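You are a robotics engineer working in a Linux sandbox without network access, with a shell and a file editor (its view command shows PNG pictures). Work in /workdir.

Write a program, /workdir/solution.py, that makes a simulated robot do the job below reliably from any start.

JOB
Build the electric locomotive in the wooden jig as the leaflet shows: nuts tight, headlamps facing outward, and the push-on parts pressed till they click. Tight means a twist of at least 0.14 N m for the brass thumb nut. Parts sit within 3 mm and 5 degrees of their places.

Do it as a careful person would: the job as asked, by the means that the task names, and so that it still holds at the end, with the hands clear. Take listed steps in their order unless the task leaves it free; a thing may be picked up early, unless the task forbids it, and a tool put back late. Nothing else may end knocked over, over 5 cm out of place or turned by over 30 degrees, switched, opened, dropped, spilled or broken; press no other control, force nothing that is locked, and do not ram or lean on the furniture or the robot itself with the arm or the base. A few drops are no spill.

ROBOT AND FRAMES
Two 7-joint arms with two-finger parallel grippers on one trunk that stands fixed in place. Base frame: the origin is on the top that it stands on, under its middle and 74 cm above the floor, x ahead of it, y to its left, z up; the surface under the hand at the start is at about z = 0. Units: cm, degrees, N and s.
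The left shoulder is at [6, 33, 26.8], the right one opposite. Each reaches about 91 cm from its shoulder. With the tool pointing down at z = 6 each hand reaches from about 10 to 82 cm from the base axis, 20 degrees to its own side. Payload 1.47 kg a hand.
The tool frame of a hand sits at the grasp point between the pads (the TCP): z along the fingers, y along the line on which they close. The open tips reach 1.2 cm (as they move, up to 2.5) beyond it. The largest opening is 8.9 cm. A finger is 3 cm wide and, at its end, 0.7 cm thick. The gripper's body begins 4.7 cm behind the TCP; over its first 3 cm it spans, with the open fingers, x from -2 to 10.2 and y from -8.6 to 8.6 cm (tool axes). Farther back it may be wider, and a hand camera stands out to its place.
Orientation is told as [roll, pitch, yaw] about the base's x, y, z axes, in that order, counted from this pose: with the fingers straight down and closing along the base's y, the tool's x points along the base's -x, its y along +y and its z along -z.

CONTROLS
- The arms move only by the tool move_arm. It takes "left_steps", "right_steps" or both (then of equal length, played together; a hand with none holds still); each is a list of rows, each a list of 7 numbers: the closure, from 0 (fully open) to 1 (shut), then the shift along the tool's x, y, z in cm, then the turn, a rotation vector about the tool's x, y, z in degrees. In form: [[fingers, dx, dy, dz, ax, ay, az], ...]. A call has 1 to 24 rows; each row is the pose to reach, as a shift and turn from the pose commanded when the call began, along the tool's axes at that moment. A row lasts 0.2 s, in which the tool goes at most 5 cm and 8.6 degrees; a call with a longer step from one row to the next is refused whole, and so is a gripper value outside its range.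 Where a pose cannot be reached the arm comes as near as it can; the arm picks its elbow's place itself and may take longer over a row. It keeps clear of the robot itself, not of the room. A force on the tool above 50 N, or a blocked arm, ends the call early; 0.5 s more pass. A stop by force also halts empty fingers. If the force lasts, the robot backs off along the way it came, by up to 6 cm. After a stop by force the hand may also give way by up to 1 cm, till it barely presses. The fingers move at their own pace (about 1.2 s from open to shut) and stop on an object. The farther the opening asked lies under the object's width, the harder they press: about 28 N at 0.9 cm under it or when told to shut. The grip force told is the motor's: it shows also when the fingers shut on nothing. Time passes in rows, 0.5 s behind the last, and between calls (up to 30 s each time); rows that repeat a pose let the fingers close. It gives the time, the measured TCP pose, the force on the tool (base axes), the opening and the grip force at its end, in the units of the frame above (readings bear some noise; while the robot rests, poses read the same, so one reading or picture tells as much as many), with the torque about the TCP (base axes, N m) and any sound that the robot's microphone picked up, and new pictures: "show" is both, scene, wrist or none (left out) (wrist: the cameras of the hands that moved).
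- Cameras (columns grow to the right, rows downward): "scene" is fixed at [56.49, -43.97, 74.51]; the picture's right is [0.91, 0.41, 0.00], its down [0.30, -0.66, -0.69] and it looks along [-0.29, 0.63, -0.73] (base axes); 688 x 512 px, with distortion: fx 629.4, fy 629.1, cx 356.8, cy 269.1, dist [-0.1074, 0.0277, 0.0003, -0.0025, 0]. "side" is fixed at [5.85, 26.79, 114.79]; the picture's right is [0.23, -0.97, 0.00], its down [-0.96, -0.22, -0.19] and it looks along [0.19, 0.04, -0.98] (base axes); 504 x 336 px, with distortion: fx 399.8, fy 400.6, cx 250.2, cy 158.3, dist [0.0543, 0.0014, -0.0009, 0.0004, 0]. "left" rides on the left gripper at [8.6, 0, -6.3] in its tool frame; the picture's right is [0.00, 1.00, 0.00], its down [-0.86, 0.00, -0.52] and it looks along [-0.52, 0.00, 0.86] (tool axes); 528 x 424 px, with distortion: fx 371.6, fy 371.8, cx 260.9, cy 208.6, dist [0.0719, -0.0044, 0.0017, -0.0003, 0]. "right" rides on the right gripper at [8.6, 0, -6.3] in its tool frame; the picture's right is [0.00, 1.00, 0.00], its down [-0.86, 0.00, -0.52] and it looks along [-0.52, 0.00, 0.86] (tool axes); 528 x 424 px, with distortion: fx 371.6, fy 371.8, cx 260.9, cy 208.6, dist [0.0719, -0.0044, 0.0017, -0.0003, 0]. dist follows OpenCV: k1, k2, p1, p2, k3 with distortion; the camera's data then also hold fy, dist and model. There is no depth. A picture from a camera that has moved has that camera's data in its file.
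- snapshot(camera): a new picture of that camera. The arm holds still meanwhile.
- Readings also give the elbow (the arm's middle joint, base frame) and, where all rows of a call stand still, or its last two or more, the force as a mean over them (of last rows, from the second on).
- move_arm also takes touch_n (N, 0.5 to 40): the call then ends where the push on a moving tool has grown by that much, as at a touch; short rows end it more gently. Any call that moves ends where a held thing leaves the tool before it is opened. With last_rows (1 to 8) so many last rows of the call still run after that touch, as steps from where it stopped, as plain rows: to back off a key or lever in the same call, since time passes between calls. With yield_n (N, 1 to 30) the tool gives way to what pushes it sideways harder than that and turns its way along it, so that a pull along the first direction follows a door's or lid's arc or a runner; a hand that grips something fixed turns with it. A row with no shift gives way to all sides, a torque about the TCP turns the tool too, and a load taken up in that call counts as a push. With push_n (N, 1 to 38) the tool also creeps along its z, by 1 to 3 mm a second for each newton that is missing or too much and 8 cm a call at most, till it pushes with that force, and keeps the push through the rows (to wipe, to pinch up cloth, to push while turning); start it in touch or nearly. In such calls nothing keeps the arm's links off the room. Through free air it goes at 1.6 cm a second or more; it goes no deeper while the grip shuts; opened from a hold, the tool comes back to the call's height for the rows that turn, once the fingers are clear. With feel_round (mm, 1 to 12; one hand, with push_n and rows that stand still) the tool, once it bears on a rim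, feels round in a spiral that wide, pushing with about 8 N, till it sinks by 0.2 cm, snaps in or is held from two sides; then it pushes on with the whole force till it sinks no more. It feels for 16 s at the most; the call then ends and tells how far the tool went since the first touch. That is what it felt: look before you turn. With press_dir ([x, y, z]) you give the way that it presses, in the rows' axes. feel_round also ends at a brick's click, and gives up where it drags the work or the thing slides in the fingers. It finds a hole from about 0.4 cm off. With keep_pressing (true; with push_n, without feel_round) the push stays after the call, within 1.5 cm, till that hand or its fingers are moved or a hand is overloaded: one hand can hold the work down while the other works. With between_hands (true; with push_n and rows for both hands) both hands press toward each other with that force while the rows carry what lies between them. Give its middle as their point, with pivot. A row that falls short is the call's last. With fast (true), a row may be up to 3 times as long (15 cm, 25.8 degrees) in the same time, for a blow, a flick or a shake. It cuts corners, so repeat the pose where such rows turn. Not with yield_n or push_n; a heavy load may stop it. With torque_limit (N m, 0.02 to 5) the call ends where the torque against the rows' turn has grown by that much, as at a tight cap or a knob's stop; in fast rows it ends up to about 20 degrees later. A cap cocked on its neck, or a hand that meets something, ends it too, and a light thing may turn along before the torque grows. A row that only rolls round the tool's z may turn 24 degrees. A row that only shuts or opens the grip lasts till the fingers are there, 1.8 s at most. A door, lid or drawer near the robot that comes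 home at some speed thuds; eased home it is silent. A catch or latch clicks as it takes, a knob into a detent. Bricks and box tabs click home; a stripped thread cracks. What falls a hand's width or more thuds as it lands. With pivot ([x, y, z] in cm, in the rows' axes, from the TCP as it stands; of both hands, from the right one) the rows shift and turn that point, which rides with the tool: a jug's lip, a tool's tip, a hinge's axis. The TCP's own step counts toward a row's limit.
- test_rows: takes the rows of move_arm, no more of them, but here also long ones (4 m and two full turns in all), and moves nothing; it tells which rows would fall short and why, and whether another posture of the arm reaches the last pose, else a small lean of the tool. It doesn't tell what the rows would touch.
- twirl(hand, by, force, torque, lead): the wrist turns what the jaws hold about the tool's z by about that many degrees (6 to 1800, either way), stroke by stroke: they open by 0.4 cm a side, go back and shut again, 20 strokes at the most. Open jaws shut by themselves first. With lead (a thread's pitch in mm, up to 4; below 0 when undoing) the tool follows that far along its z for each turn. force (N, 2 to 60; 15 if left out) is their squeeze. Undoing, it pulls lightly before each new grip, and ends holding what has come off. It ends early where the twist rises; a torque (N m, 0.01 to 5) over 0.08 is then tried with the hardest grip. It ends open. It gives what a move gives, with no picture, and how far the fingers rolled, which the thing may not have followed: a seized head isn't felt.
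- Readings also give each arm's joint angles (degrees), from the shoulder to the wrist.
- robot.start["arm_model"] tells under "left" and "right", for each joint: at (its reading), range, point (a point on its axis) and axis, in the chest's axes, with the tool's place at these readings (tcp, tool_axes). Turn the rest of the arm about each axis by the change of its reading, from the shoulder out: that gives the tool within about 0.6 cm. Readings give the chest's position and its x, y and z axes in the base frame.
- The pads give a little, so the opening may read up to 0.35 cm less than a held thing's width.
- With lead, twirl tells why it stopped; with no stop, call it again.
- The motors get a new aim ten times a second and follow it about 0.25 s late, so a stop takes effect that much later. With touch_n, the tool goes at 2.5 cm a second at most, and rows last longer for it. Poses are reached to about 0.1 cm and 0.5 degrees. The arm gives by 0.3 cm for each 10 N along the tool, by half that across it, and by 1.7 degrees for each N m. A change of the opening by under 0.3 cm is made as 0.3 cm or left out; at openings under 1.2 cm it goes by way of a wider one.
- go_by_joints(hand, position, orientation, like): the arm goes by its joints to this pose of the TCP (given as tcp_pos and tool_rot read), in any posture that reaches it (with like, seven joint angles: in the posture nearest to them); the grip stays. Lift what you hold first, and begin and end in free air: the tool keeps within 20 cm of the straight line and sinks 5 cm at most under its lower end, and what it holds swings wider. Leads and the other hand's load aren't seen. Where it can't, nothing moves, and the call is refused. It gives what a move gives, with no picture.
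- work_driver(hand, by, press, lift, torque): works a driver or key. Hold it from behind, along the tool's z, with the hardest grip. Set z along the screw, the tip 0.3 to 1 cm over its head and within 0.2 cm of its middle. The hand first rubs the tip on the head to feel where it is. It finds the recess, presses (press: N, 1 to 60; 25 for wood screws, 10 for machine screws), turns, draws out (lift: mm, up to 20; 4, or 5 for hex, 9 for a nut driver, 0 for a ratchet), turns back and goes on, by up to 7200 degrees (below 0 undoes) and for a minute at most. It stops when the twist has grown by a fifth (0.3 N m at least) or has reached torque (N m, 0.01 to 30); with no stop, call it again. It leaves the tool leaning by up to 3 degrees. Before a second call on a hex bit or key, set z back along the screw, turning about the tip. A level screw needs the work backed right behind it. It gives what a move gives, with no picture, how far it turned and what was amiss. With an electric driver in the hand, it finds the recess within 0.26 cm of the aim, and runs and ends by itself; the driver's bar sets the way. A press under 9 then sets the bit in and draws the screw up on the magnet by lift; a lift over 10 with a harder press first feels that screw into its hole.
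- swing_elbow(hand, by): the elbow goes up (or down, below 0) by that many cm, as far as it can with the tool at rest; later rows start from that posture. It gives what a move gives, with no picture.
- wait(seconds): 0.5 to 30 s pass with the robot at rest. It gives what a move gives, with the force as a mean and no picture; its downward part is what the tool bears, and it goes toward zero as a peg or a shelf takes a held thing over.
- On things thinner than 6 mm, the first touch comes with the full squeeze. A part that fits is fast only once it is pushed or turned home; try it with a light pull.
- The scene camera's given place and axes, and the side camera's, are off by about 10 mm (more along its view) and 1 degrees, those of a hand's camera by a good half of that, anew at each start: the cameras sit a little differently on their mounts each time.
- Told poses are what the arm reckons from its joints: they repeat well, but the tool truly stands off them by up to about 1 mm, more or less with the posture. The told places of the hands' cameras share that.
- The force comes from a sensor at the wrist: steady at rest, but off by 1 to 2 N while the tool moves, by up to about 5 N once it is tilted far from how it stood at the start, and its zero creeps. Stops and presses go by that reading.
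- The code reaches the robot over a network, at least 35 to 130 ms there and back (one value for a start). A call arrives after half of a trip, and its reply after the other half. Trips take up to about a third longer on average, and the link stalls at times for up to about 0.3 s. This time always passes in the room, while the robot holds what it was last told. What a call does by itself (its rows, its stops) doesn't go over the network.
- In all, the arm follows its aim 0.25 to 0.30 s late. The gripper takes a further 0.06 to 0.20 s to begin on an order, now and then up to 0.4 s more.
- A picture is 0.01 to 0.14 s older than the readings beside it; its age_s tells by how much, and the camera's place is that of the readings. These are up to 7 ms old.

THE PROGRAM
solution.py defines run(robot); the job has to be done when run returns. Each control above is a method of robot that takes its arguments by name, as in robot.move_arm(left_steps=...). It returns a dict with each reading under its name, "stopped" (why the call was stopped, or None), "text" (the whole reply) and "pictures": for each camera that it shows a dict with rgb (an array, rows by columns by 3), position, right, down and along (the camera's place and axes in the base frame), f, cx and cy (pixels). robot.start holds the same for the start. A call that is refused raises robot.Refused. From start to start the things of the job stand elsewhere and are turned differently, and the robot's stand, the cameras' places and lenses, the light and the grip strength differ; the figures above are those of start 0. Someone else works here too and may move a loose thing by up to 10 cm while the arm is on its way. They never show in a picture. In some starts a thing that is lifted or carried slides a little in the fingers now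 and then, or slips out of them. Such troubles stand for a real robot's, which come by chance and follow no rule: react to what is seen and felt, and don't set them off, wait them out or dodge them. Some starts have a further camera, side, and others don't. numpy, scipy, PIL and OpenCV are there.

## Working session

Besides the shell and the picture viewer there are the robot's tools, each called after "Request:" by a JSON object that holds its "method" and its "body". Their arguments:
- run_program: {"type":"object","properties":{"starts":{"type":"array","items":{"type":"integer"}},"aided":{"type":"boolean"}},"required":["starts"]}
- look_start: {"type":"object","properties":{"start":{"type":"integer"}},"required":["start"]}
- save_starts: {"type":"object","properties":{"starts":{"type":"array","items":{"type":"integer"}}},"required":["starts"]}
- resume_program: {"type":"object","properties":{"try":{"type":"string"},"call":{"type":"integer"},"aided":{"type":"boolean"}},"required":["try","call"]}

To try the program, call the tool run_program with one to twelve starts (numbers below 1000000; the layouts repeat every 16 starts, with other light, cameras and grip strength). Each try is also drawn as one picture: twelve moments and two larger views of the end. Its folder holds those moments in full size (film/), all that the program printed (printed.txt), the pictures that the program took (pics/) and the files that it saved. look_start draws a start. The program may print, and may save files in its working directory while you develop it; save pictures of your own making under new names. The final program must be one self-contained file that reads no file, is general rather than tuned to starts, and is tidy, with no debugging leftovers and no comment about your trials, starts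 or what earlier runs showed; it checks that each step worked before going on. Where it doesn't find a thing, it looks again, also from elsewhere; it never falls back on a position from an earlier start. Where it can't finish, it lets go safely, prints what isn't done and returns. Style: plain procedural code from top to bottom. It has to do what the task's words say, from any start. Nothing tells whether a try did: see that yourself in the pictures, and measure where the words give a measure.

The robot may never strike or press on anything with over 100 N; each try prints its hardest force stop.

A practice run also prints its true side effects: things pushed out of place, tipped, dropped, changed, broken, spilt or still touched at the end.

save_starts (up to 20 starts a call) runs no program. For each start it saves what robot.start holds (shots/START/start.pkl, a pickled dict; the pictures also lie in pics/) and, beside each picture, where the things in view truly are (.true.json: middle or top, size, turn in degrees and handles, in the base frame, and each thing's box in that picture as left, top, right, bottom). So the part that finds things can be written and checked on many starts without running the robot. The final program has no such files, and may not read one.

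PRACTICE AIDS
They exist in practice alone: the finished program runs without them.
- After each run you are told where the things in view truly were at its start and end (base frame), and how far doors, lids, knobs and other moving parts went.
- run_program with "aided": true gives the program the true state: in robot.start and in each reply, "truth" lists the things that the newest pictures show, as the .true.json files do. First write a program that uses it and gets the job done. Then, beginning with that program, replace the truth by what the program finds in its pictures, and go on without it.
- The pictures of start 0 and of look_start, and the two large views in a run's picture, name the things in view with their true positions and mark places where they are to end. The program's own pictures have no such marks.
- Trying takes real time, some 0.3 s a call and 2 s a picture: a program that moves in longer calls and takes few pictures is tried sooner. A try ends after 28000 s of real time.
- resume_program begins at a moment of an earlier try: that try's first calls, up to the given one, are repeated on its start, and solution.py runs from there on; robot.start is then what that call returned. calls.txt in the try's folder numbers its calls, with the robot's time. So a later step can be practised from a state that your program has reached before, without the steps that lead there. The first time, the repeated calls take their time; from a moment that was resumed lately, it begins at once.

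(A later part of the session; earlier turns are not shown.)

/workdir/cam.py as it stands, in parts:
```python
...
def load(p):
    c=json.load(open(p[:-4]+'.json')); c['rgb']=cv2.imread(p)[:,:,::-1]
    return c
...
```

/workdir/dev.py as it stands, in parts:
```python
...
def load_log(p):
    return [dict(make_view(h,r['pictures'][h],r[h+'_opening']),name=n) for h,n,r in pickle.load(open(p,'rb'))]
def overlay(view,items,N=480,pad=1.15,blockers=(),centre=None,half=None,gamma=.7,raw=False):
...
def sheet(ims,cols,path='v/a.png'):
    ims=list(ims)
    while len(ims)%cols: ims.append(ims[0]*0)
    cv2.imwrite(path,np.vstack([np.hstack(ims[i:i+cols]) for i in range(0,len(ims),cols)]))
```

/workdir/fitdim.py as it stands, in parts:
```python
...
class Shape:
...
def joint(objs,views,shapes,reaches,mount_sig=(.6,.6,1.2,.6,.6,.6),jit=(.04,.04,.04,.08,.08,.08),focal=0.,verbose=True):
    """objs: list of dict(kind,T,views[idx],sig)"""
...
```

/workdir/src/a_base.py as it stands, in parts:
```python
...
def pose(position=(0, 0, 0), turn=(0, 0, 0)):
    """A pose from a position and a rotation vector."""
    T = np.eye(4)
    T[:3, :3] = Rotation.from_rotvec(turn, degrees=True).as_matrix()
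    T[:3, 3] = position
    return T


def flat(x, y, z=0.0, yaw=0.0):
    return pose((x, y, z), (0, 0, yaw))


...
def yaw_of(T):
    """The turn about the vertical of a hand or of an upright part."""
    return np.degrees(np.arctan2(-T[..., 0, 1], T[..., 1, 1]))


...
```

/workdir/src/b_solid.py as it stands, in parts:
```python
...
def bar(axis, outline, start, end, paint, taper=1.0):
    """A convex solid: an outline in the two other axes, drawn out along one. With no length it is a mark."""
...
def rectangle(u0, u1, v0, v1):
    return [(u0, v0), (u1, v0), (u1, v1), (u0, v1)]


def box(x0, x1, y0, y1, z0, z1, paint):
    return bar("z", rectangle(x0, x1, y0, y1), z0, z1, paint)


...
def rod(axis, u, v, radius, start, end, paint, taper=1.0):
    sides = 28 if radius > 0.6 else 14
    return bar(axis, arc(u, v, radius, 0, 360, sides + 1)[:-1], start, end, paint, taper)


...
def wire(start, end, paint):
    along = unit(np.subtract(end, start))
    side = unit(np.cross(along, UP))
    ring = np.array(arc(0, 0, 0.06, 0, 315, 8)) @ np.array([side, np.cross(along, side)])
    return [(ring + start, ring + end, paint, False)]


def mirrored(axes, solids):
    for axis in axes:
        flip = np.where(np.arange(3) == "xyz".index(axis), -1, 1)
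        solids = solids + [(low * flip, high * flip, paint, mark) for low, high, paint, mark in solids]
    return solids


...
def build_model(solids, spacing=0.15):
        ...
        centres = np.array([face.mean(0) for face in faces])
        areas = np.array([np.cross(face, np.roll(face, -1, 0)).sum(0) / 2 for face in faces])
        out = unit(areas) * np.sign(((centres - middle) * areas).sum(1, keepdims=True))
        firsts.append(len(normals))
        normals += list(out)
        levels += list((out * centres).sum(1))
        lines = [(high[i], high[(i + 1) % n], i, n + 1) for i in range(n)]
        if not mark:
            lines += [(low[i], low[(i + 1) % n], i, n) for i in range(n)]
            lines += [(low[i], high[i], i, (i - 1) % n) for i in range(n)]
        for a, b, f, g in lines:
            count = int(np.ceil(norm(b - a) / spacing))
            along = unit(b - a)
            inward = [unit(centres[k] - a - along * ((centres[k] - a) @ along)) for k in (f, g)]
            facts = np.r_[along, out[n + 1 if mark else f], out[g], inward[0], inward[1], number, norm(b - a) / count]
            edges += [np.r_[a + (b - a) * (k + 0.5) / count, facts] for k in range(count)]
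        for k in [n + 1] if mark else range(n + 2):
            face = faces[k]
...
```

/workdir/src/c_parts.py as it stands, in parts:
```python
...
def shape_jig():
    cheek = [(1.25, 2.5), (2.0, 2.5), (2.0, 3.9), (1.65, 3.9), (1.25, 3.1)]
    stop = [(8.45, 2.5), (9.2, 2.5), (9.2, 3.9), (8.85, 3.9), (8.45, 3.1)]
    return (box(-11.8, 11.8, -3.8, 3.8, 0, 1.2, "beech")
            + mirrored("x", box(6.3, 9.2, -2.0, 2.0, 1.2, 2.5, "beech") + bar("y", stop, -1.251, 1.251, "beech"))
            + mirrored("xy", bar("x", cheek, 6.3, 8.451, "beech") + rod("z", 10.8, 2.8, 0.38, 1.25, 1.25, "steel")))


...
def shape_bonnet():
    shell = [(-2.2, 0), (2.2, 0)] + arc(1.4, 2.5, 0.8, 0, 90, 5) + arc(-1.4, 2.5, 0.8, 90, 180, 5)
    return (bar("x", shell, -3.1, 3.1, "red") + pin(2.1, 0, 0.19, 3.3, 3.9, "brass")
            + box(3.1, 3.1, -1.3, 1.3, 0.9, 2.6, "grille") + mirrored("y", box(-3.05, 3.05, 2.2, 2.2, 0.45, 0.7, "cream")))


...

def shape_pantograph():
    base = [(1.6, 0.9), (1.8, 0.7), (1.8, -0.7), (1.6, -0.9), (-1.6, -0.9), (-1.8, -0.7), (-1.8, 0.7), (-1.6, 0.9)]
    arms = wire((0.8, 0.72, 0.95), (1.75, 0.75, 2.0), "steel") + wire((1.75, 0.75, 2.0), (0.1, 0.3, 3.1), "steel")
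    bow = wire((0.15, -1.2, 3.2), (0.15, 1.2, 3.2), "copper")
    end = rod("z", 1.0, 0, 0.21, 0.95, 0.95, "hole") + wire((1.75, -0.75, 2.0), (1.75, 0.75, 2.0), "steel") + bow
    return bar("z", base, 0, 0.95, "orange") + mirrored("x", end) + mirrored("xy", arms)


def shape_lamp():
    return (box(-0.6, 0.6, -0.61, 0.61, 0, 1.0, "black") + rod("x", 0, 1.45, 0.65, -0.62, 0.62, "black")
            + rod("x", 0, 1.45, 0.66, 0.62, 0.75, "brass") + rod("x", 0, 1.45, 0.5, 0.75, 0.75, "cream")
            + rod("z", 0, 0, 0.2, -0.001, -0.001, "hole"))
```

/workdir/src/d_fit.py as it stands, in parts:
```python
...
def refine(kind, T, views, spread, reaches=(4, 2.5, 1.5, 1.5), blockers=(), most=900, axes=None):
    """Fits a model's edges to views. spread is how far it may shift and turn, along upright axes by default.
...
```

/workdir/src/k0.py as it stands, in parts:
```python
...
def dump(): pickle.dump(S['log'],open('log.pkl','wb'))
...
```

View /workdir/v/a.png

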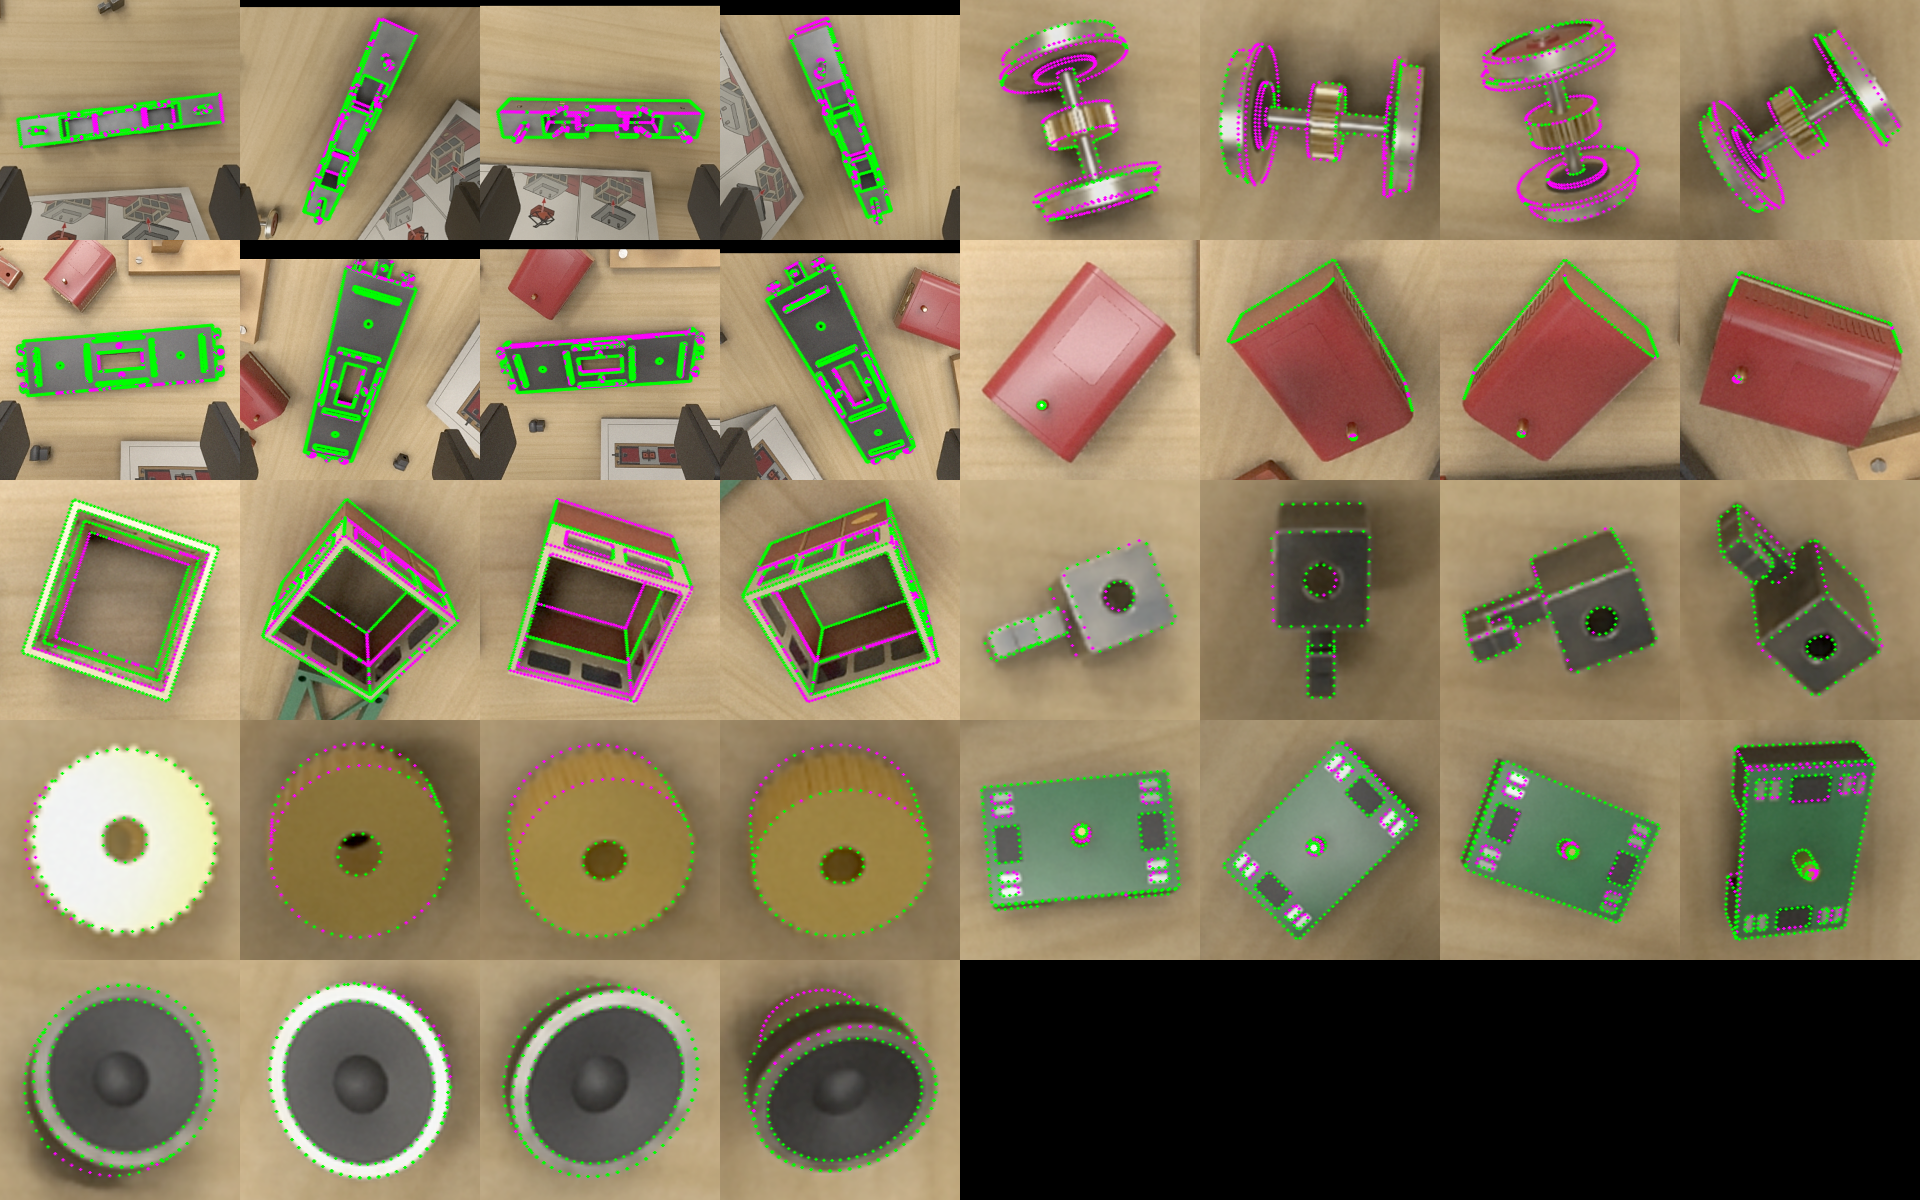

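```bash
cd /workdir && python - <<'EOF'
s=open('/workdir/src/c_parts.py').read()
s=s.replace('''            + box(3.1, 3.1, -1.3, 1.3, 0.9, 2.6, "grille") + mirrored("y", box(-3.05, 3.05, 2.2, 2.2, 0.45, 0.7, "cream")))''','''            + bar("x", rectangle(-1.3, 1.3, 0.9, 2.6), 3.1, 3.1, "grille")
            + mirrored("y", bar("y", rectangle(-3.05, 3.05, 0.45, 0.7), 2.2, 2.2, "cream")))''')
open('/workdir/src/c_parts.py','w').write(s)
EOF
cat > t.py <<'EOF'
from fitdim import *
V=load_log('runs/004_start5/log.pkl')
state['mount'],objs=pickle.load(open('fit5.pkl','rb'))
def named(n): return [i for i,v in enumerate(V) if v['name']==n]
def search(kind,vs,x,y,pre=np.eye(4),yaws=range(0,360,15),r=1.5,st=.5):
    best=[]
    for a in yaws:
        for dx in np.arange(-r,r+.01,st*2):
            for dy in np.arange(-r,r+.01,st*2):
                T,m,_=refine(kind,flat(x+dx,y+dy,0,a)@pre,[V[i] for i in vs],[1,1,.003,.01,.01,10],(10,6,3,1.5),most=150); best.append((m,T))
    best.sort(key=lambda b:-b[0]); print(kind,[(round(m,2),T[:2,3].round(1)) for m,T in best[:3]]); return best[0][1]
objs=objs[:10]
objs.append(dict(kind='jig',T=search('jig',named('jig'),26.4,7.1,yaws=[-92,-89,-86],r=1),views=named('jig')))
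objs.append(dict(kind='motor',T=search('motor',named('jig')[:2],12.9,4.1,yaws=range(60,120,15),r=1),views=named('jig')))
objs.append(dict(kind='roof',T=search('roof',named('roof')[:2],53,-30,yaws=range(-30,31,15),r=1),views=named('roof')))
objs.append(dict(kind='pantograph',T=search('pantograph',named('panto')[:2],30,-17.5,yaws=range(0,180,20),r=1),views=named('panto')))
objs.append(dict(kind='lamp',T=search('lamp',named('lamp')[1:3],35,-27.5,pre=pose((0,1.05,.63),(90,0,0)),yaws=range(0,360,30),r=1),views=named('lamp'),sig=(1,1,.2,5,5,10)))
pickle.dump((state['mount'],objs),open('fit5.pkl','wb'))
sheet([overlay(V[i],[(o['kind'],o['T'])],N=400) for o in objs[10:] for i in o['views']],4)
EOF
time python t.py
```

```text
jig [(np.float64(0.34), array([27. ,  7.2])), (np.float64(0.34), array([27. ,  7.2])), (np.float64(0.33), array([27. ,  7.2]))]
motor [(np.float64(0.01), array([11.8,  3.1])), (np.float64(0.01), array([12.7,  3. ])), (np.float64(0.01), array([11.6,  4. ]))]
roof [(np.float64(0.46), array([ 54.3, -31.4])), (np.float64(0.45), array([ 54.3, -31.4])), (np.float64(0.45), array([ 54.3, -31.4]))]
pantograph [(np.float64(0.27), array([ 30.1, -18.4])), (np.float64(0.27), array([ 30.8, -18.4])), (np.float64(0.26), array([ 30.9, -18.4]))]
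lamp [(np.float64(0.5), array([ 35. , -27.2])), (np.float64(0.36), array([ 36.6, -28.2])), (np.float64(0.27), array([ 34.9, -27.2]))]
real	0m5.216s
user	0m6.060s
sys	0m0.236s
```

View /workdir/v/a.png

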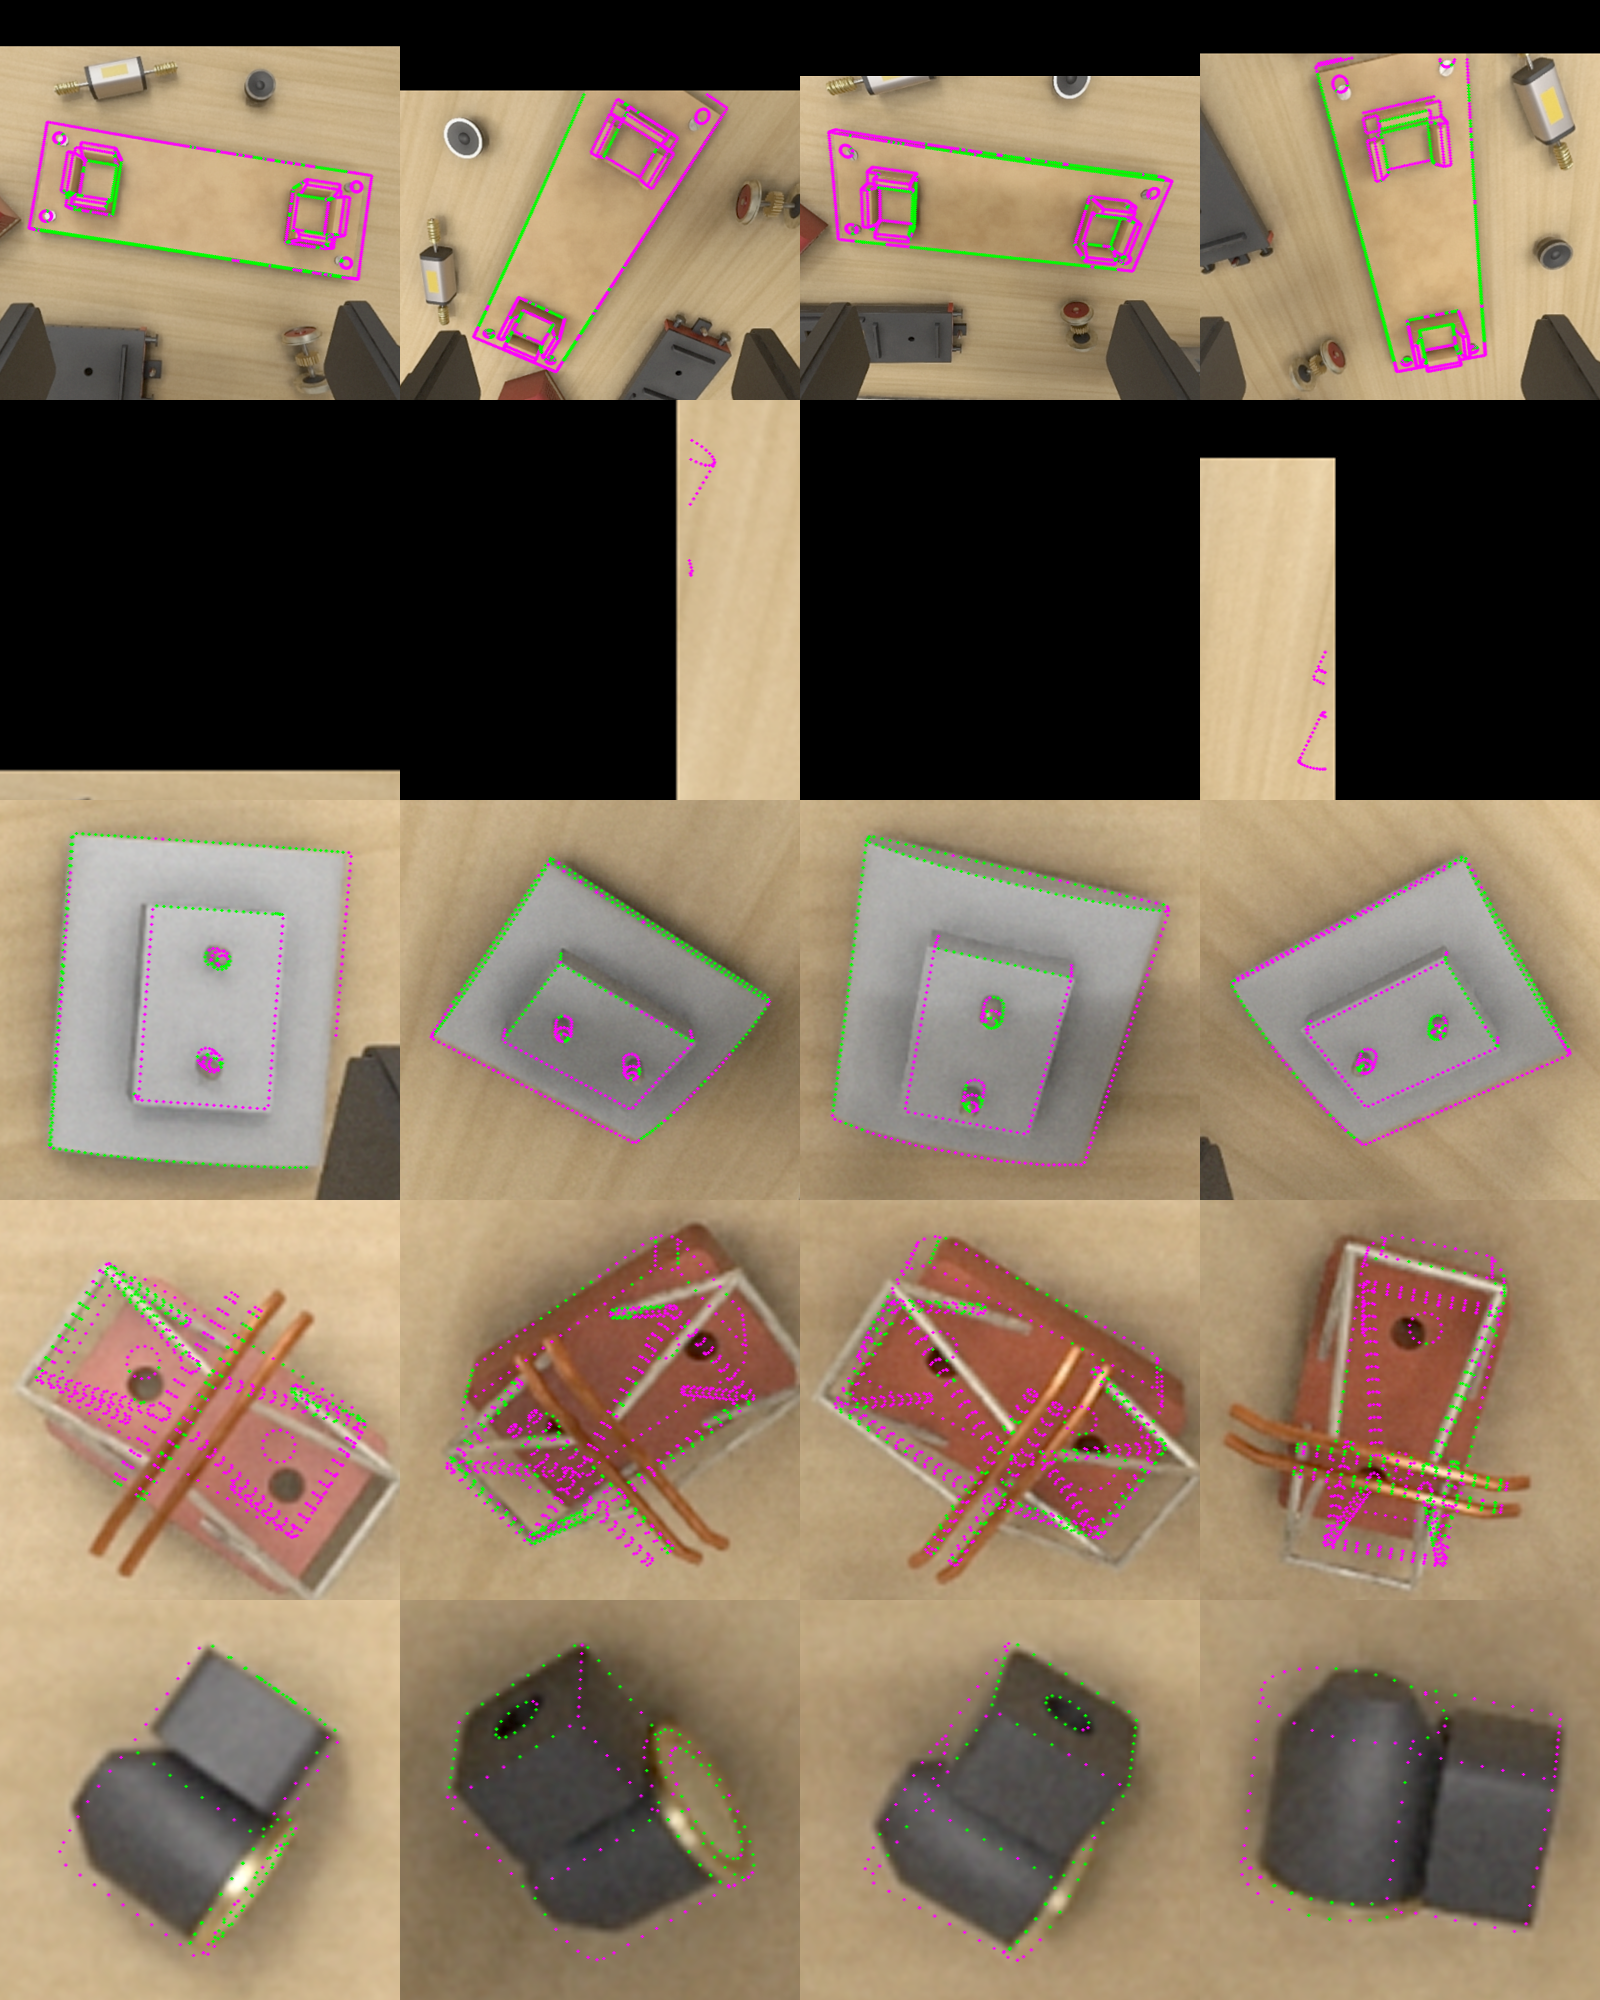

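```bash
cd /workdir && python - <<'EOF'
import json
s=open('/workdir/src/c_parts.py').read()
a=s.index('def shape_pantograph')
s=s[:a]+'''def shape_pantograph():
    base = [(1.8, 1.0), (2.0, 0.8), (2.0, -0.8), (1.8, -1.0), (-1.8, -1.0), (-2.0, -0.8), (-2.0, 0.8), (-1.8, 1.0)]
    arms = wire((0.7, 0.85, 0.95), (2.1, 0.85, 2.05), "steel") + wire((2.1, 0.85, 2.05), (0.1, 0.5, 3.2), "steel")
    arms += wire((0.17, 1.3, 3.35), (0.17, 1.75, 3.1), "copper")
    end = wire((0.17, -1.3, 3.35), (0.17, 1.3, 3.35), "copper") + wire((2.1, -0.85, 2.05), (2.1, 0.85, 2.05), "steel")
    return (bar("z", base, 0, 0.95, "orange") + mirrored("x", end + rod("z", 1.05, 0, 0.21, 0.95, 0.95, "hole"))
            + mirrored("xy", arms))


def shape_lamp():
    return (box(-0.56, 0.6, -0.59, 0.59, 0, 0.9, "black") + rod("x", 0, 1.42, 0.61, -0.5, 0.58, "black")
            + rod("x", 0, 1.42, 0.61, -0.5, -0.8, "black", 0.55) + rod("x", 0, 1.42, 0.63, 0.58, 0.72, "brass")
            + rod("x", 0, 1.42, 0.48, 0.72, 0.72, "cream") + rod("z", 0, 0, 0.2, -0.001, -0.001, "hole"))
'''
s=s.replace('box(-11.8, 11.8, -3.8, 3.8, 0, 1.2','box(-11.5, 11.5, -3.8, 3.8, 0, 1.2').replace('rod("z", 10.8, 2.8,','rod("z", 10.4, 2.7,')
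open('/workdir/src/c_parts.py','w').write(s)
s=open('/workdir/src/b_solid.py').read()
s=s.replace("lines += [(low[i], low[(i + 1) % n], i, n) for i in range(n)]\n","lines += [(low[i], low[(i + 1) % n], i, n) for i in range(n)]\n")
open('/workdir/src/b_solid.py','w').write(s)
t=json.load(open('shots/5/pics/000_scene.true.json')) if __import__('os').path.exists('shots/5/pics/000_scene.true.json') else None
print([x for x in (t if isinstance(t,list) else t.get('things',t)) if 'motor' in str(x)])
EOF
ls shots/5 shots/5/pics
```

```text
[{'name': 'twin-worm motor', 'centre': [19.1, -0.5, 1.0], 'size': [9.0, 1.7, 2.0], 'yaw': 112.0, 'tilt': 0, 'foot_top_z': [0.0, 2.0], 'box': [330, 272, 375, 287]}]
shots/5:
pics
start.pkl

shots/5/pics:
000_left.json
000_left.png
000_left.true.json
000_right.json
000_right.png
000_right.true.json
000_scene.json
000_scene.png
000_scene.true.json
000_side.json
000_side.png
000_side.true.json
```

```bash
cd /workdir && cat > t.py <<'EOF'
from fitdim import *
V=load_log('runs/004_start5/log.pkl')
state['mount'],objs=pickle.load(open('fit5.pkl','rb'))
O={o['kind']:o for o in objs}
O['motor']['T']=flat(19.1,-.5,0,112); O['motor']['views']=[8,9,10,11]
O['pantograph']['T']=flat(30.45,-18.3,0,yaw_of(O['pantograph']['T']))
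O['jig']['T']=flat(27,7.0,0,yaw_of(O['jig']['T']))
fixed=dict(chassis=(8.4,5.5),footplate=(11.3,2.2),cab=(2.95,2.8,5.2),bonnet=(3.1,2.2,3.9,0.8),nut=(1.1,),board=(1.3,2.05,1.7),speaker=(1.1,1.4),coupling=(0.6,1.5),roof=(3.3,2.9,2.7),motor=(4.5,2.0),wheelset=(1.45,))
joint([O[k] for k in ('jig','pantograph','lamp','roof','motor')],V,{k:Shape(k,fixed.get(k,())) for k in ()},(8,6,4,3),mount_sig=[1e-3]*6,verbose=False)
sh={k:Shape(k,fixed.get(k,())) for k in O if k!='disc'}
for s in sh.values(): s.sig=np.minimum(s.sig,.06)
joint(objs,V,sh,(6,5,4,3,3,2,2,1.5,1.5),jit=(.05,.05,.05,.1,.1,.1))
pickle.dump((state['mount'],objs),open('fit5b.pkl','wb'))
sheet([overlay(V[i],[(k,O[k]['T'])],N=400) for k in ('jig','motor','pantograph','lamp','wheelset') for i in O[k]['views']],4)
print({k:(o['T'][:3,3].round(2).tolist(),round(float(yaw_of(o['T'])),1)) for k,o in O.items()})
EOF
time python t.py
```

```text
match 0.734 jitter [0.012 0.032 0.032 0.032 0.019 0.013]
left [ 0.01  0.68 -0.71 -0.16 -0.02  0.25] [0.03 0.02 0.02 0.06 0.1  0.2 ] [-0.]
right [ 0.42  1.12 -1.21  0.16  0.24 -0.51] [0.03 0.02 0.02 0.06 0.09 0.18] [-0.]
chassis 0.24>0.25 0.6>0.51? 0.88>0.90 1.17>1.19 1.3>1.37? 1.35>1.40 1.7>1.56 2.0>1.94 2.1>2.20 2.3>2.38 3.0>2.84 3.1>3.10 3.6>3.60 4.2>4.10 5.0>4.99 6.45>6.40
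wheelset 0.2>0.13 0.28>0.25 0.7>0.78 0.8>0.78 1.12>1.12? 1.25>1.44 1.3>1.30 1.33>1.44 1.46>1.44 1.83>1.90 1.85>1.85?
footplate 0.05>0.04? 0.18>0.16 0.181>0.14 0.2>0.18 0.29>0.29 0.4>0.37? 0.45>0.41 0.6>0.62 0.8>0.79 0.9>1.03? 1.0>1.01 1.3>1.31? 1.45>1.40 1.55>1.55 1.9>1.91 1.92>1.93 2.05>2.07 2.3>2.33 2.4>2.44 2.45>2.33 2.55>2.37 2.65>2.67 2.9>2.93 3.3>3.32 3.42>3.43 3.58>3.58 3.7>3.67 6.45>6.46 8.6>8.61 8.72>8.71 8.88>8.72 9.0>8.90 9.75>9.73? 10.05>10.08 10.6>10.61 10.8>10.83
bonnet 0.19>0.16 0.45>0.64 0.7>0.66 0.9>0.90? 1.3>1.30? 1.4>1.39 2.1>2.05 2.5>2.44 2.6>2.60? 3.05>3.05? 3.3>3.30?
cab 0.25>0.25 0.7>0.74 1.0>1.04 2.1>2.14 2.4>2.50 2.5>2.55 2.65>2.70 3.0>2.71 3.45>3.50 4.7>4.67
coupling 0.05>-0.01 0.18>0.17 0.2>0.22 0.4>0.44 0.7>0.71? 1.0>1.01 1.15>1.15 1.45>1.43 1.8>1.79
nut 0.27>0.28 1.09>1.10
board 0.19>0.20 0.4>0.41 0.62>0.66 0.82>0.84 0.9>0.92 0.92>0.96 1.0>1.05 1.05>1.00 1.12>1.14 1.33>1.29 1.45>1.39 1.85>1.82 1.88>1.86
speaker 0.7>0.79 0.9>0.89 0.93>0.94
jig 0.38>0.38 1.2>1.18 1.25>1.25 1.251>1.18 1.65>1.49 2.0>1.88 2.5>2.55 2.7>2.70 3.1>3.09? 3.8>3.78 3.9>3.77 6.3>6.22 8.45>8.49 8.451>8.22 8.85>8.64 9.2>9.10 10.4>10.42 11.5>11.49
motor 0.12>0.01 0.4>0.36 0.41>0.35 0.45>0.62 0.85>0.86 0.9>0.90 1.0>1.01 1.55>1.61 1.6>1.70 1.9>1.99 2.02>2.01 2.9>2.92
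roof 0.19>0.20 0.8>0.71 0.9>0.89? 1.0>1.10 1.1>0.97 1.2>1.20? 1.3>1.39 1.35>1.34 1.5>1.44 1.95>2.00 2.0>2.03? 2.05>2.15 2.45>2.45? 2.6>2.60?
pantograph 0.1>0.01 0.17>0.19 0.21>0.22 0.5>0.56 0.7>0.68 0.8>0.80? 0.85>0.89 0.95>1.10 1.0>1.02 1.05>1.07 1.3>1.29? 1.75>1.74 1.8>1.84 2.0>1.93 2.05>1.91 2.1>2.15 3.1>3.07 3.2>3.04 3.35>3.20
lamp 0.2>0.22 0.48>0.49 0.5>0.48 0.55>0.50 0.56>0.57 0.58>0.62 0.59>0.57 0.6>0.57 0.61>0.60 0.63>0.64 0.72>0.72 0.8>0.79 0.9>0.81 1.42>1.40
{'chassis': ([40.36, 29.56, -0.0], -82.9), 'wheelset': ([36.82, 16.02, 0.0], -66.0), 'footplate': ([40.34, -5.34, 0.0], -84.8), 'bonnet': ([31.17, -9.46, -0.0], -39.0), 'cab': ([38.0, -37.32, 0.0], 159.2), 'coupling': ([29.22, 29.25, -0.0], -60.2), 'nut': ([26.68, 34.04, 0.0], -2.4), 'board': ([19.99, 41.95, -0.0], -8.8), 'speaker': ([17.87, 9.95, 0.0], 3.1), 'disc': ([5.6, 43.8, 0.0], -0.0), 'jig': ([26.98, 7.11, -0.0], -89.9), 'motor': ([19.07, -0.39, -0.0], 111.8), 'roof': ([54.28, -31.42, -0.0], -13.5), 'pantograph': ([30.45, -18.31, -0.0], 54.9), 'lamp': ([34.99, -27.19, 0.66], 144.9)}
real	0m31.134s
user	0m41.896s
sys	0m0.567s
```

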